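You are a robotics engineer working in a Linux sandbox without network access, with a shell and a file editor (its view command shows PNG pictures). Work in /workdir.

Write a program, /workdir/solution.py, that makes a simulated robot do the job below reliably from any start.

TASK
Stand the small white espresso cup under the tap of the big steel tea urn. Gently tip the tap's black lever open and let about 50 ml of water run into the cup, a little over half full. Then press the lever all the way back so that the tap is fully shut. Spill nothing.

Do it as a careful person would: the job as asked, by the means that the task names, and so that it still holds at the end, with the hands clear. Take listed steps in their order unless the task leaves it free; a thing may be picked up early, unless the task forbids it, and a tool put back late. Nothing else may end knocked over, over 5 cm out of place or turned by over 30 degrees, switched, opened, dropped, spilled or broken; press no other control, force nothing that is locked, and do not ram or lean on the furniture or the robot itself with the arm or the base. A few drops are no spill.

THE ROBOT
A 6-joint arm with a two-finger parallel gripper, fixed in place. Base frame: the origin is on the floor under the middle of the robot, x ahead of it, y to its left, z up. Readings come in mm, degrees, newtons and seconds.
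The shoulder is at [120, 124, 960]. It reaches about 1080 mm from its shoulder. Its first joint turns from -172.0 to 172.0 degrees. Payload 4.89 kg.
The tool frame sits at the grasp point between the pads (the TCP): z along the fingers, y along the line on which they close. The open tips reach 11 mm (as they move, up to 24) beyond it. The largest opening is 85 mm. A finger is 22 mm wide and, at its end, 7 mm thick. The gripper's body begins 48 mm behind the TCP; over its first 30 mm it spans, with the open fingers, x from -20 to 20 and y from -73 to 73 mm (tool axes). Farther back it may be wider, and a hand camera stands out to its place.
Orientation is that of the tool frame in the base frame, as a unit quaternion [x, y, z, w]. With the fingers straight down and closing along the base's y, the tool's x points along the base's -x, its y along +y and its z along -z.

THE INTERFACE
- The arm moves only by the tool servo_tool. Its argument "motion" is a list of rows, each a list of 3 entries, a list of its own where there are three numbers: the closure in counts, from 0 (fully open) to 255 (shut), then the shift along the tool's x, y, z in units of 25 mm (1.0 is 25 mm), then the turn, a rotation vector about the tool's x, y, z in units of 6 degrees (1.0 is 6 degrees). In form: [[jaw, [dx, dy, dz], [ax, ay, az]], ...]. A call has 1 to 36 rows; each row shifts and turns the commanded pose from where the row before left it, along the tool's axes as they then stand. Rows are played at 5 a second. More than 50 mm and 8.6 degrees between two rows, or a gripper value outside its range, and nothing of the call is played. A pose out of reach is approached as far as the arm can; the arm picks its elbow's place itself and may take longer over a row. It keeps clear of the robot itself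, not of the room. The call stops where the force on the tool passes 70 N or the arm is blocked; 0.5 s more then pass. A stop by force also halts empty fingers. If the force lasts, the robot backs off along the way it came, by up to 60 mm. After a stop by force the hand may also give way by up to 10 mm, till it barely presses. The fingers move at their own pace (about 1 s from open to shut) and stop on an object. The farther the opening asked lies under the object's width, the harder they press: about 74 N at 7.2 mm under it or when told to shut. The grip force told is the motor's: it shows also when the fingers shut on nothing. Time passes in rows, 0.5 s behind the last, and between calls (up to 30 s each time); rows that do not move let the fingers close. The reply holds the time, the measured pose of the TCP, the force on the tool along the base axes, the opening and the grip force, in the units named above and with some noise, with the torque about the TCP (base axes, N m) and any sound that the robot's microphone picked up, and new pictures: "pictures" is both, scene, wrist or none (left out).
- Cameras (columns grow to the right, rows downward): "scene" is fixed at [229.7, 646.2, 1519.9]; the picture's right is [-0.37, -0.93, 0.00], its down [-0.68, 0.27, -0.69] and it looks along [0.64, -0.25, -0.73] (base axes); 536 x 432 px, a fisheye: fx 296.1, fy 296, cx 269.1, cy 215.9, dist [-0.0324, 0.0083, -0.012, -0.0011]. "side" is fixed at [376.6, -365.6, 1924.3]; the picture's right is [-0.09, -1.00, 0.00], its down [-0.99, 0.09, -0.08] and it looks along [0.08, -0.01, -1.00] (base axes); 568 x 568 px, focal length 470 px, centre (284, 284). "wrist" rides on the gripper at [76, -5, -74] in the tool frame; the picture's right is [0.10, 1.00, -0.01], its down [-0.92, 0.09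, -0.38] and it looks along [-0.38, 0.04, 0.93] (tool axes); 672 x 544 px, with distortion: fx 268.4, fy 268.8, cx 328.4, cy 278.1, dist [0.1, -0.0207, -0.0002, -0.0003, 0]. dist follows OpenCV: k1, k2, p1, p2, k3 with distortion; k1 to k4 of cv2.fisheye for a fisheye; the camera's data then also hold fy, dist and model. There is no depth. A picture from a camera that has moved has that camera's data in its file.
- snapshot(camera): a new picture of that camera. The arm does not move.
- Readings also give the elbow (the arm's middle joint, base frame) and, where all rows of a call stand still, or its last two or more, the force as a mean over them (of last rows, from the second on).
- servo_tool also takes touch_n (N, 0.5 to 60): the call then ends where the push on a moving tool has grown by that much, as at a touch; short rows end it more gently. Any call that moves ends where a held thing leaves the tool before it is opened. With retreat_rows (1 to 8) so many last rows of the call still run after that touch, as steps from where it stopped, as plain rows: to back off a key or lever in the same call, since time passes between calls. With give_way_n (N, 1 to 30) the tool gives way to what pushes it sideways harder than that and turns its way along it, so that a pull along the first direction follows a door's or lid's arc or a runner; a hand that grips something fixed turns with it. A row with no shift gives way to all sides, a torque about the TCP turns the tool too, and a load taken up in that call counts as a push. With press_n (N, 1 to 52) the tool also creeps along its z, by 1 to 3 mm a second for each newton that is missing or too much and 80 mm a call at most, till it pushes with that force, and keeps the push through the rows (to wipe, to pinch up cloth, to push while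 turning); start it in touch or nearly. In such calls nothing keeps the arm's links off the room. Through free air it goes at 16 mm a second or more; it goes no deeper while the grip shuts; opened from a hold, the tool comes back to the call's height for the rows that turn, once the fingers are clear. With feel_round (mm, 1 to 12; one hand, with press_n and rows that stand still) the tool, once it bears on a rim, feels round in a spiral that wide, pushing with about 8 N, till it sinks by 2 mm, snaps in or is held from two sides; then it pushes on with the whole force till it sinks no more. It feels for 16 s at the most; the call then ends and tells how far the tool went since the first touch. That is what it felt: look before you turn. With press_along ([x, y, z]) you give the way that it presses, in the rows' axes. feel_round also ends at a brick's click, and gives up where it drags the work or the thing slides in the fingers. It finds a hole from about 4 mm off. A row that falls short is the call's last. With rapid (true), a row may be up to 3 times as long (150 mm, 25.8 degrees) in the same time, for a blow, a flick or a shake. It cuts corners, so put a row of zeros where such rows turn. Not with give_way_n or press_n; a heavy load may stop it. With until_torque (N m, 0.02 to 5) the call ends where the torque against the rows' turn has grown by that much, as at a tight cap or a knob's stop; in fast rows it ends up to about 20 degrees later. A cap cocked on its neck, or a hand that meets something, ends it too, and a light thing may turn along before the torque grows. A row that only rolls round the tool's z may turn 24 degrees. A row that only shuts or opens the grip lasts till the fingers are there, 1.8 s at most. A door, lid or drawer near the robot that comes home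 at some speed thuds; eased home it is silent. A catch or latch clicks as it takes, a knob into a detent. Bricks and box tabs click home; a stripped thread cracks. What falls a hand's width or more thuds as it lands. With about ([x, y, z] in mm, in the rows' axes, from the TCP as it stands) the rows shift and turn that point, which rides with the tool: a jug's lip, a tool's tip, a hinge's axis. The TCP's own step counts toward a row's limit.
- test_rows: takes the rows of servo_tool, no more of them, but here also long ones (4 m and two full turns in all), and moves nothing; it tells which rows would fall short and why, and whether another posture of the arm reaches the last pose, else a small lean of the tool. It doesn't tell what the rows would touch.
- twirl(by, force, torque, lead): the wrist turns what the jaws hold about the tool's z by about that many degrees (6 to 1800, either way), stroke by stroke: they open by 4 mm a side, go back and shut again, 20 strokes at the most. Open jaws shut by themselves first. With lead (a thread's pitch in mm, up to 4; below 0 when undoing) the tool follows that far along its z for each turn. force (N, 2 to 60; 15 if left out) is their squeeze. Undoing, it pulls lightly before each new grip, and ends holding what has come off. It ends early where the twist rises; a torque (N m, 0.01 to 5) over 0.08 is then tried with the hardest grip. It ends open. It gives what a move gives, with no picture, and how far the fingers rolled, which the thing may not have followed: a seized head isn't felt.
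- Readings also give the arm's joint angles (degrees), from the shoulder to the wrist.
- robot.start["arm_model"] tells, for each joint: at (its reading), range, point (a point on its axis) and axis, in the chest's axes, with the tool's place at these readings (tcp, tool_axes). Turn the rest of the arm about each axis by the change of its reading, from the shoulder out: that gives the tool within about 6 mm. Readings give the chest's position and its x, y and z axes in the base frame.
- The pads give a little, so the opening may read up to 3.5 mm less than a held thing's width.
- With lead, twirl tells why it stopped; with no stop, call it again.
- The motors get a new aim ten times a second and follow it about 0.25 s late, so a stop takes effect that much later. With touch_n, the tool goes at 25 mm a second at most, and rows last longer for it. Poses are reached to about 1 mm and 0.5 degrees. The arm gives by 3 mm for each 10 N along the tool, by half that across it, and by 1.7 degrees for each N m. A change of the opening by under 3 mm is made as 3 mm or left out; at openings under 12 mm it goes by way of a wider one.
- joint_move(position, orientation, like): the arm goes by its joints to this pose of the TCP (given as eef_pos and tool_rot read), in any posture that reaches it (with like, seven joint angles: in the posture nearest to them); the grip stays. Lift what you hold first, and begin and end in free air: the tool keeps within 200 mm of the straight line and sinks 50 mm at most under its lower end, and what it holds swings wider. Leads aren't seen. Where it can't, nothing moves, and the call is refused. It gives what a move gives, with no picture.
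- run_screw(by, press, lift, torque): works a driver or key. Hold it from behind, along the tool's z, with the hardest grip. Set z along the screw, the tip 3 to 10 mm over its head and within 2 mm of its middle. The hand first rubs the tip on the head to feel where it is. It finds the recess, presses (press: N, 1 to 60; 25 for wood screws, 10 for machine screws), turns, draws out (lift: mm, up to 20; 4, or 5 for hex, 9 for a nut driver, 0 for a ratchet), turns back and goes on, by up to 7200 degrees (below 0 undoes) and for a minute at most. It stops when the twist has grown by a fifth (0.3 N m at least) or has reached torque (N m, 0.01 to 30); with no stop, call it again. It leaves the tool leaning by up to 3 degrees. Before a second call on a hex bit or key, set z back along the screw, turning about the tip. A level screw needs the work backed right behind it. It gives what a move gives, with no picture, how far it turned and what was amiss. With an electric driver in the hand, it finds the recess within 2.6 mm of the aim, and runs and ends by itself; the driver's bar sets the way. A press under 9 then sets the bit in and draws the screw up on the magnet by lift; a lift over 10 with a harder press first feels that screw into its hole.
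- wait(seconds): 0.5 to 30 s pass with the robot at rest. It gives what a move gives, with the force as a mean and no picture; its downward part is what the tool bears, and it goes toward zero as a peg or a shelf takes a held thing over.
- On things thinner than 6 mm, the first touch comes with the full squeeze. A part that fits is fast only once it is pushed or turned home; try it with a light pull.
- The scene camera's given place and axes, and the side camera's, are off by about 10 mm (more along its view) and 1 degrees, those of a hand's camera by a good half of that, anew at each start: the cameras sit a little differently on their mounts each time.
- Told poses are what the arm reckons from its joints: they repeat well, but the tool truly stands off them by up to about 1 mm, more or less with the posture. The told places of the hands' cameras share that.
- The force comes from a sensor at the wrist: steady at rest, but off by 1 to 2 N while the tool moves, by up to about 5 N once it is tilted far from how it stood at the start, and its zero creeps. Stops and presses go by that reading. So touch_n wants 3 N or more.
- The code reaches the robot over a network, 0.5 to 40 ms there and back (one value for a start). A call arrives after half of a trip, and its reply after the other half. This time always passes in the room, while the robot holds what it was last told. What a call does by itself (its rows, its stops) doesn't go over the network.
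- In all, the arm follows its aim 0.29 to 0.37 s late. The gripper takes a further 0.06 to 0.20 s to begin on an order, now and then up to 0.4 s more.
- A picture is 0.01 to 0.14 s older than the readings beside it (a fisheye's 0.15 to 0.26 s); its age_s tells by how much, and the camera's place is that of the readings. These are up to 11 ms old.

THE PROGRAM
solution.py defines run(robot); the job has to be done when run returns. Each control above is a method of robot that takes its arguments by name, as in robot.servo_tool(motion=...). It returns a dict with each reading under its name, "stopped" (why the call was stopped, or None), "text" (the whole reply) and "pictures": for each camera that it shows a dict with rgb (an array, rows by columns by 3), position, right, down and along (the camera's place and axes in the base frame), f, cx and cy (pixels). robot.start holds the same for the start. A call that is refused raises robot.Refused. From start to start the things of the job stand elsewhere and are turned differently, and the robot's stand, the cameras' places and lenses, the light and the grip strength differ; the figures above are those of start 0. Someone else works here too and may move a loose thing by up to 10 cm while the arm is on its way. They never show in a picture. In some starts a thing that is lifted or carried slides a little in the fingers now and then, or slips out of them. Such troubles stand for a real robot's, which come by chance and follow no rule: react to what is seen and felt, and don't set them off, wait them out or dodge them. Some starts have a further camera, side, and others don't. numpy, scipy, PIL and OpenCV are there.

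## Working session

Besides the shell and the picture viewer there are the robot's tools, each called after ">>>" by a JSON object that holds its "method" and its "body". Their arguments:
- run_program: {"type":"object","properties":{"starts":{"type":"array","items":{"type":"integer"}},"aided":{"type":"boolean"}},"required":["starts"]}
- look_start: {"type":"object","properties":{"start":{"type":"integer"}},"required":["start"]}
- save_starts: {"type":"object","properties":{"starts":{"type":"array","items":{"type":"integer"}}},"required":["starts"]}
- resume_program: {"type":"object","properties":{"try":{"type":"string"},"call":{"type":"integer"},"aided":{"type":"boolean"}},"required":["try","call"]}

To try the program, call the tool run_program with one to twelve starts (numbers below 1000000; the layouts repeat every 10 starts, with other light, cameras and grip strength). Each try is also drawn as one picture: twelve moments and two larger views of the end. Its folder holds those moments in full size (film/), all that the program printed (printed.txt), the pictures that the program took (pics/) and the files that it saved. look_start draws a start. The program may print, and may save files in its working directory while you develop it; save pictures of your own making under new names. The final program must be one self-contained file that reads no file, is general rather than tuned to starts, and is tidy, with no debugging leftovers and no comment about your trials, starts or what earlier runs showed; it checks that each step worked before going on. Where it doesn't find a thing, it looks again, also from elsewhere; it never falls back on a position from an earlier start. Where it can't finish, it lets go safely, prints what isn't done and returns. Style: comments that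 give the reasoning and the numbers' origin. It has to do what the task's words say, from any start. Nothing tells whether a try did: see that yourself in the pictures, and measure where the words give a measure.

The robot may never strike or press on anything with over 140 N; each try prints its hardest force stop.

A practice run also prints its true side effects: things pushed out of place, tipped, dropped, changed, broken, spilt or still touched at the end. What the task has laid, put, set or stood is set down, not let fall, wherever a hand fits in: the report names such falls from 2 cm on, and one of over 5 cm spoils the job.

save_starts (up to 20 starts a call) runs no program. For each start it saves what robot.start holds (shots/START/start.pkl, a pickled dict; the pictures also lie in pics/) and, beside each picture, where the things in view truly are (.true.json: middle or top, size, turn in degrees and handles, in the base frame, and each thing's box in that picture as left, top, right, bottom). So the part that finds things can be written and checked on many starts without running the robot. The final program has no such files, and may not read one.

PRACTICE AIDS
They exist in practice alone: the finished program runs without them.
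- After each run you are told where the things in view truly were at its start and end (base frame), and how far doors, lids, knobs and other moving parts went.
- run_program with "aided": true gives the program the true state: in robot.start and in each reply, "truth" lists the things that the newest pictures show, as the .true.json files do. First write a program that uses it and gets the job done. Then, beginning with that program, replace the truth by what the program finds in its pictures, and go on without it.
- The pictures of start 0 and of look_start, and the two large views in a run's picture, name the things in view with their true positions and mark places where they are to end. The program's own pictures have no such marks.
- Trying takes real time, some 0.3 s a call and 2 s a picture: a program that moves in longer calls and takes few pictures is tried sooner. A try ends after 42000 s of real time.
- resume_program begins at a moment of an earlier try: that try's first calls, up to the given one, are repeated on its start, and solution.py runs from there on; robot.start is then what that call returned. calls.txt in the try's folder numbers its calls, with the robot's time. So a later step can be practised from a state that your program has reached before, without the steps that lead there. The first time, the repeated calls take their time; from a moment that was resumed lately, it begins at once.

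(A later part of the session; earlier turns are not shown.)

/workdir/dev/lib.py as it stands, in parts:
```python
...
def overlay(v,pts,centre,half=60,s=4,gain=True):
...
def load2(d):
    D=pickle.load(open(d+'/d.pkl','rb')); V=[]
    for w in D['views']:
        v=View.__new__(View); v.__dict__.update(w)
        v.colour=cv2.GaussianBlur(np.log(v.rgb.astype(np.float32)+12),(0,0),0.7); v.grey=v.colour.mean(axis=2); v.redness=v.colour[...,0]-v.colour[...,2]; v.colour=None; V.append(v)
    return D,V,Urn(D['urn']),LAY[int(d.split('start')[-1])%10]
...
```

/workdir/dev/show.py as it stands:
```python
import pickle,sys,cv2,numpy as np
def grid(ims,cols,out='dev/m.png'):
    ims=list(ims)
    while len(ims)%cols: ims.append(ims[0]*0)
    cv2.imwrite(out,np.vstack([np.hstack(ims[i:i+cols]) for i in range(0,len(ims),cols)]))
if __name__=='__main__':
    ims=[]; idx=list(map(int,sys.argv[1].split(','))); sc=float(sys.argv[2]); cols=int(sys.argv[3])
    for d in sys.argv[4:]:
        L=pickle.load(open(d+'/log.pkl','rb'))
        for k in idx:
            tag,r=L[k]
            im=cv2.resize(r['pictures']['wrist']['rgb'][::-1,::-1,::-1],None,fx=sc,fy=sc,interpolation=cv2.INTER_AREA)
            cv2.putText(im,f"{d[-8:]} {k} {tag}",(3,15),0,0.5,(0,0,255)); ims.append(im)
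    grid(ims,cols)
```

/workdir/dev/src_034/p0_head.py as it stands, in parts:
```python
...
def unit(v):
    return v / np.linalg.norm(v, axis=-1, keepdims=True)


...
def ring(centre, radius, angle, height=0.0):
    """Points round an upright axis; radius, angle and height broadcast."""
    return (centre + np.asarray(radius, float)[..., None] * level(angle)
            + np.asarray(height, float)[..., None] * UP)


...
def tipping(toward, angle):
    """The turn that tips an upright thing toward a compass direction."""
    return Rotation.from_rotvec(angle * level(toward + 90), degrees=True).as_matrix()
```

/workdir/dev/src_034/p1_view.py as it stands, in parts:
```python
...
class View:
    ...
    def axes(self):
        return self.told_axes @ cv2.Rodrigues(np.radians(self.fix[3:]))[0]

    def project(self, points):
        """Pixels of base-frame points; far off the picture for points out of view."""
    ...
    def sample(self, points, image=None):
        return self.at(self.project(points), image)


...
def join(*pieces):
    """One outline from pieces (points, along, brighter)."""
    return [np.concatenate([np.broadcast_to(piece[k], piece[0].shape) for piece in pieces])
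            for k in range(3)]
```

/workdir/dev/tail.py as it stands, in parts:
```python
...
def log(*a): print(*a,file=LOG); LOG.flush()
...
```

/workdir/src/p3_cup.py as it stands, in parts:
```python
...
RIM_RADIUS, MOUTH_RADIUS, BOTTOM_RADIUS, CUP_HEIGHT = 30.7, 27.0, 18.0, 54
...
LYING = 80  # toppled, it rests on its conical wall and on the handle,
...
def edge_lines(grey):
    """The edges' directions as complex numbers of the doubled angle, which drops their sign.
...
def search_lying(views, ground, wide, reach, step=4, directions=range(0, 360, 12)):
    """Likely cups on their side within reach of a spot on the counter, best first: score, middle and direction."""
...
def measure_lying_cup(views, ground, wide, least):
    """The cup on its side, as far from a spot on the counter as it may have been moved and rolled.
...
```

```bash
cd /workdir && cat src/p2_urn.py; cat dev/lib.py dev/tail.py dev/t41.py
```

```text
# ---------------------------------------------------------------- the urn

# The urn's shape, measured in calibrated pictures; heights are over the counter.
# Its size is fitted anew each time, as one factor for widths and one for heights.
FOOT_RADIUS, FOOT_LOW, FOOT_HIGH = 113, 5, 95  # the black band under the steel
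TAP_RADIUS = 156  # spout and lever share an upright axis this far from the urn's
SPOUT_RADIUS, SPOUT_LOW = 8.5, 101
PIVOT_HEIGHT, LEVER_TOP = 148, 198
LEVER_WIDTH, LEVER_THICKNESS, LEVER_ROUNDING = 17.5, 10.5, 3
URN_TOP = 440  # the knob of the lid


class Urn:
    """Figures: x, y, counter height, width factor, height factor, tap's compass angle, tap's radius."""

    def __init__(self, figures):
        self.figures = np.array(figures, float)
        self.foot = self.figures[:3]
        self.counter, self.wide, self.tall, self.facing, reach = self.figures[2:]
        self.out = level(self.facing)
        self.under_tap = self.foot + reach * self.wide * self.out
        self.pivot = self.under_tap + PIVOT_HEIGHT * self.tall * UP
        self.lever_top = self.under_tap + LEVER_TOP * self.tall * UP


def foot_outline(figures, view):
    """The black band's upper and lower edge and its two sides."""
    urn = Urn(figures)
    radius, sight = FOOT_RADIUS * urn.wide, view.place - urn.foot
    front = compass(sight) + np.linspace(-62, 62, 24)
    graze = math.degrees(math.acos(min(1.0, radius / np.linalg.norm(sight[:2]))))
    heights = np.linspace(0.3, 0.9, 6) * FOOT_HIGH * urn.tall
    return join((ring(urn.foot, radius, front, FOOT_HIGH * urn.tall), level(front + 90), UP),
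                (ring(urn.foot, radius - 1, front, FOOT_LOW * urn.tall), level(front + 90), -UP),
                *[(ring(urn.foot, radius, side, heights), UP, level(side))
                  for side in compass(sight) + np.array([-graze, graze])])


def lever_outline(figures, view):
    """The upright lever's two sides and its top, which are those of a rounded box."""
    urn = Urn(figures)
    sight = view.place - urn.lever_top
    turn, rise = math.radians(compass(sight) - urn.facing), math.asin(unit(sight)[2])
    flat_width, flat_depth = LEVER_WIDTH / 2 - LEVER_ROUNDING, LEVER_THICKNESS / 2 - LEVER_ROUNDING
    half = flat_width * abs(math.cos(turn)) + flat_depth * abs(math.sin(turn)) + LEVER_ROUNDING
    across = level(urn.facing + 90)
    far_edge = ring(urn.lever_top, -flat_depth - LEVER_ROUNDING * math.sin(rise), urn.facing,
                    LEVER_ROUNDING * (math.cos(rise) - 1))
    return join((far_edge + np.linspace(-4, 4, 4)[:, None] * across, across, UP),
                *[(ring(urn.lever_top, half * urn.wide, side, -np.linspace(5, 32, 12)), UP, level(side))
                  for side in compass(sight) + np.array([-90, 90])])


def urn_outline(figures, view):
    """Foot, lever, and the chrome spout, which may be lighter or darker than what is behind it."""
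    urn = Urn(figures)
    mouth = urn.under_tap + SPOUT_LOW * urn.tall * UP
    radius, sight = SPOUT_RADIUS * urn.wide, compass(view.place - mouth)
    front = sight + np.linspace(-40, 40, 5)
    return join(foot_outline(figures, view), lever_outline(figures, view),
                (ring(mouth, radius, front), level(front + 90), UP),
                *[(ring(mouth, radius, sight + side, np.linspace(2, 14, 5)), UP, 0 * UP)
                  for side in (-90, 90)])


def peaks_apart(scores, places, apart, count):
    """Indices of the best scores whose places are at least `apart` from each other."""
    scores, found = scores.copy(), []
    while len(found) < count and scores.max() > 0:
        found.append(int(np.argmax(scores)))
        scores[np.linalg.norm((places - places[found[-1]])[:, :2], axis=1) < apart] = 0
    return found


def places_in_reach(step, nearest, farthest):
    """A level grid round the arm's first joint."""
    x, y = np.mgrid[-farthest:farthest:step, -farthest:farthest:step].reshape(2, -1)
    keep = (np.hypot(x, y) > nearest) & (np.hypot(x, y) < farthest) & (x > -0.4 * np.abs(y))
    return np.column_stack([x, y, np.zeros_like(x)])[keep].astype(float)


def urn_likeness(views, places):
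    """About 1 where an urn stands: a black band between the lighter counter and tall, even steel."""
    def contrast(turns, inside, outside):
        """Between probes (radius, height) that are farther from the band's edge than the search is coarse."""
        dark, light = [view.sample(ring(here, radius, sight + turns, height)) for radius, height in (inside, outside)]
        return mean_of_seen(np.clip(light - dark, -0.3, 1), 1, len(turns) / 2)

    scores, front = np.full((len(views), len(places)), np.nan), np.linspace(-40, 40, 4)
    for view, score in zip(views, scores):
        seen = np.isfinite(view.sample(places))
        here = places[seen, None]
        sight = compass(view.place - here)
        over = contrast(front, (FOOT_RADIUS, 72), (FOOT_RADIUS, 122))
        under = contrast(front, (FOOT_RADIUS, 30), (FOOT_RADIUS + 30, 0))
        beside = contrast([-80, 80], (FOOT_RADIUS - 25, 25), (FOOT_RADIUS + 28, 25))
        steel = [view.sample(ring(here, FOOT_RADIUS, sight + front, height)) for height in (122, 210, 270, 330)]
        uneven = mean_of_seen(np.minimum(np.abs(np.diff(steel, axis=0)), 0.6), (0, 2))
        score[seen] = np.minimum(over, under) * (1 + 0.3 * beside - uneven)
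    return mean_of_seen(scores, 0, least=2)


def search_urn(views):
    """The likeliest urn, or None. Likeness times the share of the outline is over 0.5 for an urn, else under 0.25."""
    heights = np.arange(760, 1061, 20)  # tables to high counters
    places = (places_in_reach(20, 500, 1300)[:, None] + heights[:, None] * UP).reshape(-1, 3)
    fits = [fit_foot(views, places[index]) for index in peaks_apart(urn_likeness(views, places), places, 150, 6)]
    score, urn = max([(share * urn_likeness(views, urn.foot[None])[0], urn) for urn, share in fits],
                     key=first_of, default=(0, None))
    return urn if score > 0.38 else None


def fit_foot(views, foot):
    """An urn whose black band fits the views, and the share of the band's outline that was found."""
    seeing = [view for view in views if np.isfinite(view.sample(foot + 50 * UP))] or views
    figures, shares = fit_outline(seeing, foot_outline, [*foot, 1, 1, 0, TAP_RADIUS],
                                  [30, 30, 30, 0.03, 0.03, 1, 1], (14, 10, 6, 3, 2), 0.05)
    return Urn(figures), shares.mean()


def search_lever(views, urn):
    """The urn turned so that its lever lies on a dark upright bar, and that bar's contrast."""
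    facings = np.arange(0, 360, 0.5)[:, None]
    heights = np.linspace(PIVOT_HEIGHT + 16, LEVER_TOP - 6, 4) * urn.tall
    bars = ring(urn.foot, TAP_RADIUS * urn.wide, facings, heights)
    scores = []
    for view in views:
        sight = compass(view.place - bars)
        left, inner_left, inner_right, right = [view.sample(ring(bars, r, sight + 90)) for r in (-15, -3, 3, 15)]
        contrast = np.clip(np.minimum(left, right) - np.maximum(inner_left, inner_right), -0.2, 0.5)
        scores.append(np.where(np.abs(wrap(sight - facings)) < 100, contrast, np.nan))
    scores = mean_of_seen(np.array(scores), (0, 2), least=3 * len(heights))
    best = np.argmax(ndimage.gaussian_filter1d(scores, 2, mode="wrap"))
    return Urn([*urn.figures[:5], facings[best, 0], TAP_RADIUS]), scores[best]


def fit_urn(views, urn):
    """The urn fitted closely, and the share of its outline that was found in each view."""
    doubt = [10, 10, 10, 0.03, 0.03, 4, 4]
    figures, _ = fit_outline(views, urn_outline, urn.figures, doubt, (10, 6, 3), 0.05)
    figures, shares = fit_outline(views, urn_outline, figures, doubt, (3, 2), 0.05, with_mount=0.3)
    return Urn(figures), shares


def lever_is_there(view, urn):
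    """Whether a close view shows the lever's edges within a few mm of where they should be."""
    steepness = find_edges(view, *lever_outline(urn.figures, view), 8)[2]
    return np.mean(steepness < 0.06) < 0.3
import sys,glob,pickle,time
sys.path.insert(0,'dev')
from data import runs,layouts
from show import grid
exec(compile(''.join(open(f).read() for f in sorted(glob.glob('src/p*.py'))),'ALL','exec'))
np.set_printoptions(precision=2,suppress=True,linewidth=220)
LAY=layouts()
def load(d):
    L=pickle.load(open(d+'/log.pkl','rb')); fix=np.zeros(6); r=L[0][1]
    v=View(r['pictures']['wrist'],fix); R=Rotation.from_quat(r['tool_rot']).as_matrix()
    m=hand_mask(v,R.T@(v.place-r['eef_pos']),R.T@v.axes)
    V=[]
    for tag,r in L:
        v=View(r['pictures']['wrist'],fix,m); v.tag=tag; v.reply=r; V.append(v)
    def remask():
        v=V[0]; r=L[0][1]; m[:]=hand_mask(v,R.T@(v.place-r['eef_pos']),R.T@v.axes)
    V[0].remask=remask
    return V,LAY[int(d.split('start')[-1])%10]
def overlay(v,pts,centre,half=60,s=4,gain=True):
    c=np.round(v.project(np.asarray(centre,float))).astype(int)
    M=np.array([[s,0,s*(half-c[0])],[0,s,s*(half-c[1])]],float)
    im=cv2.warpAffine(np.ascontiguousarray(v.rgb[:,:,::-1]),M,(2*half*s,2*half*s),flags=cv2.INTER_CUBIC)
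    if gain: im=np.clip(im*(250/max(np.percentile(im,99.5),1)),0,255).astype(np.uint8)
    for p in v.project(np.asarray(pts,float).reshape(-1,3)):
        q=M@[p[0],p[1],1]; cv2.circle(im,(int(round(q[0])),int(round(q[1]))),1,(0,0,255),-1)
    return np.ascontiguousarray(im[::-1,::-1])

def calib(d,V):
    import os
    f='dev/cache/'+d.replace('/','_')+'.npy'
    if os.path.exists(f): V[0].fix[:]=np.load(f)
    else: calibrate([v for v in V if v.reply.get('width',85)>80][:16]); np.save(f,V[0].fix)
    V[0].remask()

def load2(d):
    D=pickle.load(open(d+'/d.pkl','rb')); V=[]
    for w in D['views']:
        v=View.__new__(View); v.__dict__.update(w)
        v.colour=cv2.GaussianBlur(np.log(v.rgb.astype(np.float32)+12),(0,0),0.7); v.grey=v.colour.mean(axis=2); v.redness=v.colour[...,0]-v.colour[...,2]; v.colour=None; V.append(v)
    return D,V,Urn(D['urn']),LAY[int(d.split('start')[-1])%10]
def thumbs(V,idx,sc=0.5,cols=5):
    ims=[]
    for k in idx:
        im=cv2.resize(V[k].rgb[::-1,::-1,::-1],None,fx=sc,fy=sc,interpolation=cv2.INTER_AREA); cv2.putText(im,str(k),(3,15),0,.5,(0,0,255)); ims.append(im)
    return ims

def pics(d,idx):
    import json
    D,V,u,T=load2(d); out=[]
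    for k in idx:
        p=json.load(open(f'{d}/pics/{k:03d}_wrist.json')); p['rgb']=cv2.imread(f'{d}/pics/{k:03d}_wrist.png')[:,:,::-1].copy()
        out.append(View(p,V[0].fix,V[0].hand))
    return out,u

def replay(d,n):
    import json
    fix=np.zeros(6); V=[]
    for f in sorted(glob.glob(d+'/pics/*_wrist.json'),key=lambda f:int(f.split('/')[-1].split('_')[0])):
        p=json.load(open(f)); p['rgb']=cv2.imread(f[:-4]+'png')[:,:,::-1].copy()
        if V and np.linalg.norm(V[-1].told_place-p['position'])<1: continue
        V.append(View(p,fix,V[0].hand if V else None))
        if len(V)>n: break
    return V
def showmap(room,things,u,cup,poses=(),views=None):
    im=np.full((700,700,3),255,np.uint8); c=(u.under_tap+cup.rim)/2
    if views is not None:
        y,x=np.mgrid[0:700,0:700]; P=np.stack([c[0]+x-350.,c[1]-y+350.,u.counter+0*x],-1)
        g=np.nanmedian([v.sample(P) for v in views],axis=0); im[:]=np.nan_to_num(np.exp(g)-12).clip(0,255)[...,None]
    f=lambda p:(int(p[0]-c[0]+350),int(c[1]-p[1]+350))
    for p in things[np.argsort(things[:,2])]:
        h=(p[2]-u.counter)/150; cv2.circle(im,f(p),3,(int(255*(1-h)),int(200*(1-abs(2*h-1))),int(255*h)),-1)
    cv2.circle(im,f(u.foot),113,(0,0,0)); cv2.circle(im,f(u.under_tap),12,(0,0,0)); cv2.circle(im,f(cup.rim),30,(0,150,0))
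    for p in poses: cv2.line(im,f(p),f(backed(p,242)),(255,0,255),2)
    return im

# ---- dev tail
import pickle,traceback
np.set_printoptions(precision=1,suppress=True,linewidth=200)
LOG=open('log.txt','w'); JOB=[]; POURS=[]
def log(*a): print(*a,file=LOG); LOG.flush()
def _fmt(r):
    if isinstance(r,SimpleNamespace) and hasattr(r,'way'): return f"plan m {r.margin:.1f} c {r.cost:.1f} handle {r.handle} appr {r.approach[0]} way {[p for p in r.way]}"
    if isinstance(r,list): return f'[{len(r)}]'
    if isinstance(r,tuple): return str(np.array(r))
    return str(r)
def _wrap(cls,name):
    f=getattr(cls,name)
    def g(self,*a,**k):
        if cls is Job and not JOB: JOB.append(self)
        try: r=f(self,*a,**k)
        except BaseException as e: log(name,'RAISED',repr(e)); raise
        j=JOB[0]; x=''
        if name=='find_cup': x=f"{j.cup.rim} w {j.cup.wide:.2f} h {j.cup.handle} lean {j.cup.lean} s {j.cup.score:.2f} off {np.linalg.norm((j.cup.rim-j.urn.under_tap)[:2]):.1f}"
        if name=='find_urn': x=f"{j.urn.pivot} {j.urn.figures[2]:.1f} {j.urn.wide:.3f} {j.urn.tall:.3f}"
        log(f"== {j.arm.reply['t']} v{len(j.arm.views)}",name,_fmt(r),x); return r
    setattr(cls,name,g)
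for n in 'find_urn inspect_urn examine_cup find_cup cup_has_stayed begin_plan grip_cup let_go work_tap water press_shut stand_cup draw_water stand_clear'.split(): _wrap(Job,n)
class Spy:
    def __init__(s,robot): s.r=robot; s.start=robot.start; s.Refused=robot.Refused; s.n=0; s.aided='truth' in robot.start
    def __getattr__(s,name):
        def f(**k):
            s.n+=1; j=JOB and JOB[0]; mine='pictures' in k
            if s.aided and name=='servo_tool' and j and j.things is not None and ('touch_n' in k or j.arm.width!=OPEN) and j.unloaded is None: k.setdefault('pictures','wrist')
            r=getattr(s.r,name)(**k)
            if mine: POURS.append(r)
            c=[(t['centre'],t['yaw'],t['tilt'],t['foot_top_z']) for t in r.get('truth',[]) if t['name']=='espresso cup']+[t['now'] for t in r.get('truth',[]) if 'lever' in t['name']]
            if name in('servo_tool','wait'):
                log(s.n,r['t'],len(k.get('motion',[])),(r['stopped'] or '')[:90],r['eef_pos'],r['ft_force'],r['width'],r['gripper_force'],c if 'pictures' in k else '',*[l for l in r['text'].split('\n') if 'sound' in l or 'heard' in l])
            elif name=='snapshot': log(s.n,'snap',c)
            elif 'fall short' in r['text'] and 'would fall' in r['text']: log(s.n,'test',r['text'][:200].replace('\n',' '))
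            return r
        return f
_run=run
def run(robot):
    try: _run(Spy(robot))
    except Exception: log(traceback.format_exc()); raise
    finally:
        j=JOB[0]; a=j.arm
        for v in a.views: v.redness=v.grey=None
        pickle.dump(dict(fix=a.fix,urn=j.urn and j.urn.figures,cup=j.cup and vars(j.cup),views=[vars(v) for v in a.views],pour=[('pour',r) for r in POURS],camera=a.camera),open('d.pkl','wb'))
from ly import *
for i,c in enumerate(cases()):
    if i%2!=int(sys.argv[1]): continue
    T=c.T[0]
    for name,W,near in (('a',c.a,c.last),('ac',c.a+c.c,np.array(T['centre'])),('none',c.a,ring(np.array(T['centre']),280,compass(c.u.foot-T['centre'])))):
        t0=time.time(); k=measure_lying_cup(W,np.r_[near[:2],c.u.counter],c.wide,0.3)
        if not k: print(c.s,name,None); continue
        A=tipping(k.toward,LYING)
        ctr=k.rim+ring(0,(T['size'][0]-T['size'][1])/2,k.handle,-T['size'][2]/2)@A.T; yaw=compass(A@level(k.handle))
        print(c.s,name,f'{k.score:.2f} handle {wrap(k.handle-k.toward):.0f} dyaw {wrap(yaw-T["yaw"]):.0f}',(ctr-T['centre']).round(1),f'{time.time()-t0:.0f}s',flush=True)
    for W in ():
        s,r=search_cups(W,c.u)[0]; print('   upright?',round(s,2),(r-T['centre']).round(),s>.4 and measure_cup(W,r),flush=True)
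    t0=time.time(); print('   wide',[(round(s,2),round(np.linalg.norm(m-T['centre']))) for s,m,t in search_lying(c.b,c.u.under_tap,1,500)],round(time.time()-t0))
```

```bash
cd /workdir && grep -n "==\|RAISED" runs/040_start25/log.txt | cut -c1-220; cat runs/040_start25/printed.txt
```

```text
40:== 75.5 v11 inspect_urn True 
41:== 75.5 v11 find_urn None [ 524.8 -756.1 1071.1] 918.9 1.031 1.029
50:== 101.6 v15 examine_cup namespace(rim=array([ 436.3, -463.9,  975.6]), wide=np.float64(1.0333333333333334), handle=np.float64(-44.0), toward=0, lean=0, score=np.float64(2.2045138155689172), fits=np.True_) 
51:== 101.6 v15 find_cup None [ 436.3 -463.9  975.6] w 1.03 h -44.0 lean 0 s 2.20 off 305.3
55:== 117.7 v16 cup_has_stayed True 
58:== 121.0 v17 cup_has_stayed True 
61:== 123.0 v18 cup_has_stayed True 
64:== 128.4 v18 grip_cup True 
85:== 188.5 v25 examine_cup None 
104:== 283.7 v34 examine_cup None 
105:== 283.7 v34 examine_cup None 
126:== 343.9 v38 examine_cup None 
144:== 417.7 v43 examine_cup None 
159:== 490.5 v49 examine_cup None 
160:== 490.5 v49 examine_cup None 
161:find_cup RAISED Unfinished("the espresso cup wasn't found")
162:stand_cup RAISED Unfinished("the espresso cup wasn't found")
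165:== 508.9 v49 stand_clear None 
FAILED the espresso cup wasn't found
```

```bash
cd /workdir && cat > dev/t50.py <<'E'
from lib import *
D,V,u,T=load2('runs/040_start25')
c=np.array([414,-523,937.])
idx=[19,20,21,22,23,24,43,44,45,46,47,48]
grid([overlay(V[k],c,c,70,2) for k in idx],4)
print(u.counter,len(V))
for name,W,g in (('a',V[19:22],[436,-464]),('b',V[19:25],c[:2]),('c',V[43:46],c[:2]),('d',V[43:49],c[:2])):
    g=np.r_[g,u.counter]
    print(name,[(round(s,2),m.round(),t) for s,m,t in search_lying(W,g,1.03,160)])
    print(measure_lying_cup(W,g,1.03,0.3))
E
cd /workdir && timeout 500 python dev/t50.py
```

```text
918.8924970445722 49
a [(np.float64(0.49), array([ 400., -512.,  946.]), 60), (np.float64(0.23), array([ 588., -400.,  946.]), 348), (np.float64(0.2), array([ 520., -348.,  946.]), 168)]
namespace(rim=array([ 414.92, -490.03,  950.35]), wide=1.03, handle=np.float64(-15.0), toward=np.float64(57.0), lean=80, score=np.float64(0.7040957449107554))
b [(np.float64(0.44), array([ 402., -511.,  946.]), 60), (np.float64(0.29), array([ 362., -683.,  946.]), 156), (np.float64(0.27), array([ 450., -667.,  946.]), 120)]
namespace(rim=array([ 414.51, -489.43,  950.35]), wide=1.03, handle=np.float64(-16.5), toward=np.float64(55.5), lean=80, score=np.float64(0.7170839094689663))
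c [(np.float64(0.47), array([ 402., -511.,  946.]), 60), (np.float64(0.26), array([ 386., -675.,  946.]), 60), (np.float64(0.22), array([ 302., -683.,  946.]), 72)]
namespace(rim=array([ 415.51, -488.43,  950.35]), wide=1.03, handle=np.float64(-16.5), toward=np.float64(55.5), lean=80, score=np.float64(0.8295808721465843))
d [(np.float64(0.45), array([ 402., -511.,  946.]), 60), (np.float64(0.3), array([ 374., -683.,  946.]), 156), (np.float64(0.22), array([ 454., -659.,  946.]), 132)]
namespace(rim=array([ 415.51, -488.43,  950.35]), wide=1.03, handle=np.float64(-16.5), toward=np.float64(55.5), lean=80, score=np.float64(0.7945911926696136))
```

View /workdir/dev/m.png

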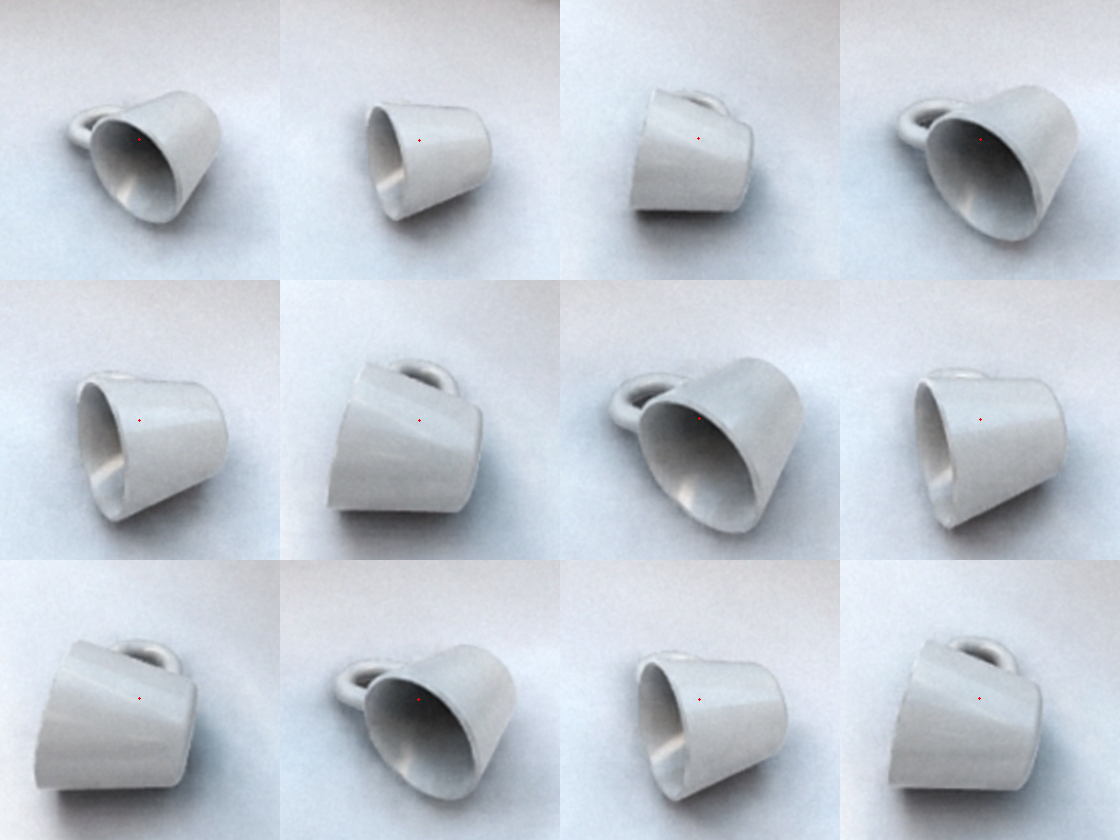

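```bash
cd /workdir && cat dev/ly.py; cat dev/lay_test.py; for d in runs/036* runs/040*; do echo $d $(grep "== .*examine_cup" $d/log.txt | sed -E 's/== [0-9.]+ (v[0-9]+) examine_cup.*lean=(np.float64\()?([0-9.]+)\)?, score=np.float64\(([0-9]\.[0-9]{2}).*/\1:\3:\4/; s/== [0-9.]+ (v[0-9]+) examine_cup None/\1:None/'); done
```

```text
from lib import *
import re
def cases():
    for s in (20,21,22,23,25,26,28,29):
        d=f'runs/035_start{s}'; D,V,u,T=load2(d); L=pickle.load(open(d+'/lay.pkl','rb')); n=L['n']
        a,b,c=V[n:n+L['a']],V[n+L['a']:n+L['a']+L['b']],V[n+L['a']+L['b']:]
        tw=float(re.search(r'LAID toward (\S+)',open(d+'/log.txt').read())[1])
        yield SimpleNamespace(s=s,u=u,a=a,b=b,c=c,last=L['last'],T=L['T'],tw=tw,wide=D['cup']['wide'],V=V,camera=D['camera'])
if __name__=='__main__':
    ims=[]
    for c in cases():
        print(c.s,len(c.a),len(c.b),len(c.c),c.T and {k:c.T[0][k] for k in ('centre','yaw','tilt')},round(c.tw))
        if not c.T: continue
        W=(c.b+c.c+c.a)[:6]
        ims+=[overlay(v,np.zeros((0,3)),c.T[0]['centre'],90,1) for v in W]+[np.zeros((180,180,3),np.uint8)]*(6-len(W))
    print(c.T)
    grid(ims,6)
def _run(robot):
    job=Job(robot)
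    try: lay(job,robot); job.stand_cup()
    except Unfinished as e: print('FAILED',e)
    job.stand_clear()
runs/036_start20 v19:0:2.60 v27:16.091355323791504:2.14 v33:0:2.82
runs/036_start21 v19:0:2.63 v30:80:1.25
runs/036_start22 v19:0:2.03 v30:80:0.93 v33:0:2.90
runs/036_start23 v19:0:2.50 v30:80:1.24 v33:0:2.76 v39:17.907958984375:2.90 v43:18.43017578125:2.81 v47:0:3.12
runs/036_start25 v15:0:2.22 v23:80:1.04 v30:80:1.08 v33:0:2.60
runs/036_start26 v19:0:2.13 v25:0:1.96 v36:80:1.02
runs/036_start28 v19:0:2.22 v27:80:1.20 v35:80:1.19
runs/036_start29 v17:0:2.49 v23:0:2.35 v28:0:2.34 v38:80:1.43 v41:0:2.63 v47:25.7445068359375:2.14 v51:20.142578125:2.01 v55:0:3.02
runs/040_start20 v19:0:2.60 v24:0:2.50 v30:0:2.42 v36:0:2.45
runs/040_start21 v19:0:2.60 v27:80:1.25 v35:80:1.19 v38:0:2.75
runs/040_start22 v19:0:2.03 v27:80:0.99 v35:80:0.91 v38:0:2.96
runs/040_start24 v19:0:2.05 v27:80:1.01 v35:80:1.02 v38:0:2.10 v44:0:3.08
runs/040_start25 v15:0:2.20 v25:None v34:None v34:None v38:None v43:None v49:None v49:None
runs/040_start26 v19:0:2.17 v27:80:1.29 v35:80:1.31 v41:80:1.28 v44:0:2.30
runs/040_start27 v17:0:2.45 v23:0:2.45 v34:80:1.36 v37:0:2.35 v43:0:3.13
runs/040_start28 v19:0:2.21 v30:80:0.90 v33:14.738677978515625:2.31 v39:0:3.05
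runs/040_start30 v19:0:2.21 v30:80:1.27 v36:80:0.93 v38:0:2.32 v44:0:3.28
runs/040_start36 v19:0:1.97 v30:80:1.20 v33:0:2.87
```

```bash
cd /workdir && cat > dev/t51.py <<'E'
from lib import *
import re
def handle2(views, rim, axes, angles):
    arc = np.radians(np.linspace(90, -90, 9))
    reach, height = np.r_[36, 43, 46.5 + 15.5 * np.cos(arc), 43, 36], 15.5 * np.r_[1, 1, np.sin(arc), -1, -1] - 22.5
    loops = rim + ring(0, reach, angles[:, None], height) @ axes.T
    body = rim + ring(0, [RIM_RADIUS + 2, BOTTOM_RADIUS + 6], np.arange(0, 360, 15)[:, None],[0, -CUP_HEIGHT]).reshape(-1, 3) @ axes.T
    scores = []
    for view in views:
        hidden = cv2.fillConvexPoly(np.zeros(view.grey.shape), cv2.convexHull(view.project(body).astype(np.int32)), 1)
        lines = np.where(hidden,np.nan,edge_lines(view.grey))
        across = unit(np.cross(np.gradient(loops, axis=1), loops - view.place))
        normal = unit(np.gradient(view.project(loops), axis=1) + 1e-9) @ [1, -1j]
        scores += [(view.sample(loops + side * across, lines) / normal ** 2).real for side in (-4, 4)]
    return np.nan_to_num(scores).mean(), np.isfinite(scores).mean()
jobs=[]
for d in sorted(glob.glob('runs/036*')+glob.glob('runs/040*')):
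    for l in open(d+'/log.txt'):
        m=re.match(r'== \S+ v(\d+) examine_cup namespace\(rim=array\(\[(.*?)\]\), wide=\S*?([\d.]+)\)?, .*lean=80',l)
        if m: jobs.append((d,int(m[1]),np.array(eval(m[2])),float(m[3]) if float(m[3])<2 else 1))
jobs+=[('runs/040_start25',n,np.array([415,-489,950.]),1.03) for n in (25,49)]
for i,(d,n,rim,wide) in enumerate(jobs):
    if i%2!=int(sys.argv[1]): continue
    D,V,u,T=load2(d)
    for name,W in (('3',V[n-6:n-3]),('6',V[n-6:n])):
        out=[]
        g=np.r_[rim[:2],u.counter]
        for _,middle,toward in search_lying(W,g,wide,240):
            for s,m,t in search_lying(W,np.r_[middle[:2],g[2]],wide,5,1,toward+np.arange(-12,13,1.5)):
                A=wide*tipping(t,LYING); r=m+27*A[:,2]
                hs=sorted([handle2(W,r,A,np.array([t+k*72])) for k in (-1,1)],reverse=True)
                out.append(f"{'T' if np.linalg.norm(r-rim)<12 else 'f'} {s:.2f} "+' '.join(f'{h:.2f}/{f:.2f}' for h,f in hs))
        print(d[5:],n,name,' | '.join(out),flush=True)
E
(timeout 570 python dev/t51.py 0 > /tmp/a0 2>&1 &  timeout 570 python dev/t51.py 1 > /tmp/a1 2>&1; wait); cat /tmp/a0 /tmp/a1 | sort
```

```text
036_start21 30 3 T 0.70 0.52/0.97 -0.03/0.72 | f 0.30 0.01/0.27 0.00/1.00 | f 0.40 0.00/0.04 -0.25/0.96
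036_start21 30 6 T 0.72 0.54/0.94 -0.04/0.80 | f 0.30 0.05/0.51 0.00/0.53 | f 0.30 0.06/0.58 0.01/0.96
036_start22 30 3 T 0.69 0.28/0.76 -0.03/0.92 | f 0.36 0.15/0.72 0.01/0.95 | f 0.34 0.04/0.67 -0.01/0.45
036_start22 30 6 T 0.72 0.21/0.63 -0.08/0.97 | f 0.37 0.02/0.83 0.00/0.18 | f 0.35 0.06/0.54 0.02/0.76
036_start23 30 3 T 0.76 0.53/0.86 -0.10/0.87 | f 0.36 0.31/0.82 -0.00/0.67 | f 0.37 0.11/0.97 0.00/0.01
036_start23 30 6 T 0.75 0.46/0.90 -0.07/0.78 | f 0.45 0.00/0.26 -0.00/0.99 | f 0.36 0.27/0.76 -0.00/0.34
036_start25 23 3 T 0.71 0.24/0.29 -0.12/1.00 | f 0.36 0.17/0.47 0.01/0.97 | f 0.31 0.17/0.71 0.04/0.95
036_start25 23 6 T 0.69 0.31/0.42 -0.11/1.00 | f 0.48 -0.01/0.43 -0.02/0.88 | f 0.34 0.28/0.66 0.01/0.77
036_start25 30 3 T 0.73 0.37/0.56 -0.14/1.00 | f 0.36 0.13/0.68 0.01/0.73 | f 0.30 0.05/0.46 0.03/0.99
036_start25 30 6 T 0.73 0.36/0.56 -0.14/1.00 | f 0.50 0.02/0.33 -0.08/0.99 | f 0.42 0.16/0.69 0.01/0.72
036_start26 36 3 T 0.80 0.07/0.45 -0.20/0.99 | f 0.60 -0.01/0.55 -0.33/1.00 | f 0.61 0.03/0.36 -0.39/0.97
036_start26 36 6 T 0.78 0.22/0.49 -0.18/0.98 | f 0.66 -0.01/0.62 -0.16/0.81 | f 0.49 0.00/0.59 -0.33/0.99
036_start28 27 3 f 0.45 0.00/0.40 -0.18/0.99 | f 0.41 0.15/0.94 0.02/0.79 | f 0.37 0.17/0.74 -0.00/0.67
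036_start28 27 6 T 0.55 0.65/1.00 -0.01/0.38 | f 0.37 0.16/0.53 -0.00/0.33 | f 0.40 0.05/0.32 -0.02/0.95
036_start28 35 3 T 0.54 0.69/1.00 -0.00/0.49 | f 0.34 0.10/0.63 0.01/0.99 | f 0.34 0.12/0.71 0.03/0.97
036_start28 35 6 T 0.54 0.65/1.00 -0.00/0.49 | f 0.41 0.04/1.00 -0.00/0.24 | f 0.38 0.01/0.33 0.01/0.97
036_start29 38 3 T 0.66 0.79/1.00 0.00/0.65 | f 0.34 0.02/0.62 -0.02/1.00 | f 0.36 0.05/0.35 0.03/1.00
036_start29 38 6 T 0.67 0.77/0.96 -0.01/0.74 | f 0.47 0.00/0.88 -0.01/0.29 | f 0.41 0.01/0.06 0.01/0.78
040_start21 27 3 T 0.72 0.64/0.79 -0.06/0.97 | f 0.33 0.00/0.32 0.00/1.00 | f 0.32 0.10/0.77 0.01/0.96
040_start21 27 6 T 0.67 0.71/0.88 -0.05/0.89 | f 0.35 0.13/0.60 0.00/0.51 | f 0.35 0.03/0.82 -0.01/0.90
040_start21 35 3 T 0.69 0.56/0.92 -0.04/0.81 | f 0.37 0.40/0.88 0.00/0.63 | f 0.34 0.03/0.67 0.00/0.97
040_start21 35 6 T 0.69 0.57/0.92 -0.04/0.81 | f 0.49 0.05/0.54 -0.17/0.83 | f 0.43 0.01/0.27 -0.00/0.99
040_start22 27 3 T 0.69 0.38/0.79 0.00/0.78 | f 0.54 0.31/0.77 0.31/0.94 | f 0.56 -0.01/0.32 -0.19/0.97
040_start22 27 6 T 0.71 0.28/0.64 -0.04/0.89 | f 0.54 0.35/0.95 0.28/0.60 | f 0.41 0.00/0.14 -0.14/0.76
040_start22 35 3 T 0.70 0.20/0.49 -0.10/1.00 | f 0.39 0.18/0.77 0.01/0.65 | f 0.38 0.01/0.40 0.01/0.96
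040_start22 35 6 T 0.72 0.20/0.49 -0.10/1.00 | f 0.50 0.07/0.74 -0.05/0.68 | f 0.42 0.09/0.89 -0.00/0.65
040_start24 27 3 T 0.83 0.18/0.47 -0.21/1.00 | f 0.49 0.16/0.54 -0.31/0.99 | f 0.42 -0.01/0.31 -0.09/1.00
040_start24 27 6 T 0.78 0.23/0.56 -0.18/0.97 | f 0.53 0.08/0.41 -0.29/0.97 | f 0.49 0.01/0.39 -0.08/0.99
040_start24 35 3 T 0.79 0.31/0.65 -0.12/0.94 | f 0.51 0.08/0.24 -0.21/0.96 | f 0.33 0.14/0.54 0.01/0.99
040_start24 35 6 T 0.77 0.31/0.65 -0.12/0.94 | f 0.58 0.05/0.22 -0.37/0.96 | f 0.40 0.26/0.63 0.03/0.96
040_start25 25 3 T 0.63 0.06/0.32 -0.10/1.00 | f 0.36 0.04/0.40 0.01/1.00 | f 0.36 0.23/0.71 0.04/0.95
040_start25 25 6 T 0.62 0.09/0.40 -0.08/1.00 | f 0.36 0.00/0.17 -0.01/0.95 | f 0.35 0.02/0.90 0.01/0.24
040_start25 49 3 T 0.65 0.16/0.45 -0.07/1.00 | f 0.37 0.23/0.72 0.03/0.94 | f 0.35 0.03/1.00 0.01/0.24
040_start25 49 6 T 0.62 0.16/0.47 -0.08/1.00 | f 0.41 0.01/0.42 0.00/0.34 | f 0.34 0.21/0.68 0.04/0.94
040_start26 27 3 T 0.62 0.68/0.82 -0.07/0.97 | f 0.56 0.02/0.47 -0.37/1.00 | f 0.45 0.00/0.37 -0.39/0.99
040_start26 27 6 T 0.61 0.70/0.87 -0.04/0.92 | f 0.54 0.04/0.62 -0.25/0.88 | f 0.38 0.21/0.77 0.02/0.65
040_start26 35 3 f 0.61 0.01/0.56 -0.18/0.78 | T 0.61 0.73/0.91 -0.02/0.85 | f 0.46 -0.02/0.62 -0.27/0.94
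040_start26 35 6 f 0.76 -0.03/0.58 -0.18/0.71 | f 0.63 0.05/0.67 -0.20/0.79 | T 0.61 0.70/0.91 -0.01/0.87
040_start26 41 3 T 0.69 0.58/1.00 0.01/0.56 | f 0.50 0.00/0.64 -0.17/0.85 | f 0.50 0.02/0.74 -0.26/0.94
040_start26 41 6 f 0.64 0.01/0.66 -0.15/0.67 | T 0.69 0.61/1.00 0.00/0.51 | f 0.45 0.01/0.69 -0.30/0.95
040_start27 34 3 T 0.60 0.85/1.00 -0.02/0.47 | f 0.47 0.01/0.37 -0.07/0.72 | f 0.41 0.17/0.53 0.02/0.96
040_start27 34 6 T 0.57 0.80/0.98 -0.02/0.57 | f 0.47 0.01/0.38 -0.03/0.36 | f 0.43 -0.02/0.22 -0.32/0.92
040_start28 30 3 T 0.66 0.44/0.85 -0.03/1.00 | f 0.47 0.11/0.26 -0.14/0.97 | f 0.40 0.30/0.90 0.07/0.90
040_start28 30 6 T 0.61 0.34/0.68 -0.08/1.00 | f 0.47 0.14/0.28 -0.15/0.97 | f 0.38 0.17/0.60 -0.01/0.50
040_start30 30 3 T 0.76 0.46/0.87 0.06/0.97 | f 0.50 0.07/0.92 -0.13/1.00 | f 0.49 0.01/0.26 -0.27/0.94
040_start30 30 6 T 0.70 0.56/0.90 0.02/0.94 | f 0.55 0.19/0.60 -0.20/0.95 | f 0.54 -0.02/0.79 -0.24/1.00
040_start30 36 3 f 0.72 0.33/0.74 -0.07/0.96 | T 0.75 0.25/0.58 -0.12/1.00 | f 0.57 0.32/0.68 -0.16/1.00
040_start30 36 6 f 0.69 0.27/0.60 -0.08/0.90 | T 0.69 0.24/0.54 -0.11/1.00 | f 0.54 0.29/0.58 -0.17/0.99
040_start36 30 3 f 0.64 0.01/0.63 -0.25/0.96 | T 0.54 0.59/1.00 -0.01/0.73 | f 0.51 0.03/0.24 -0.36/0.96
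040_start36 30 6 T 0.59 0.53/1.00 -0.01/0.62 | f 0.52 0.02/0.54 -0.23/0.81 | f 0.45 0.01/0.46 -0.30/0.97
```

```bash
cd /workdir && cat > dev/t52.py <<'E'
from lib import *
import re
ims=[]
for d,n,cnt in (('runs/040_start30',36,3),('runs/040_start22',27,2),('runs/040_start26',35,2)):
    for l in open(d+'/log.txt'):
        m=re.match(rf'== \S+ v({n}) examine_cup namespace\(rim=array\(\[(.*?)\]\), wide=np.float64\(([\d.]+)',l)
        if m: rim=np.array(eval(m[2])); wide=float(m[3])
    D,V,u,T=load2(d); W=V[n-6:n]; g=np.r_[rim[:2],u.counter]
    for s,m,t in search_lying(W,g,wide,240)[:cnt]:
        A=wide*tipping(t,LYING); r=m+27*A[:,2]
        P=r+ring(0,[30.7,21],np.arange(0,360,10)[:,None],[0,-54]).reshape(-1,3)@A.T
        print(d,s,m,t,np.linalg.norm(r-rim))
        ims+=[overlay(v,P,m,80,1) for v in W]
grid(ims,6)
E
timeout 500 python dev/t52.py
```

```text
runs/040_start30 0.6102105939320926 [ 977.7  -485.6   910.71] 192 228.62748962629334
runs/040_start30 0.5297224430837139 [ 757.7  -553.6   910.71] 216 1.2250874585910092
runs/040_start30 0.47071600017352244 [ 833.7  -781.6   910.71] 144 210.61742575816746
runs/040_start22 0.5423287877582357 [ 540.3  -550.5   899.52] 36 1.355557366961152
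runs/040_start22 0.47824159486062406 [ 800.3  -742.5   899.52] 120 292.92342188415745
runs/040_start26 0.6963022963830932 [ 780.   -133.8   916.73] 144 251.38119606088082
runs/040_start26 0.4485806444283952 [832.   126.2  916.73] 192 214.62878774292358
```

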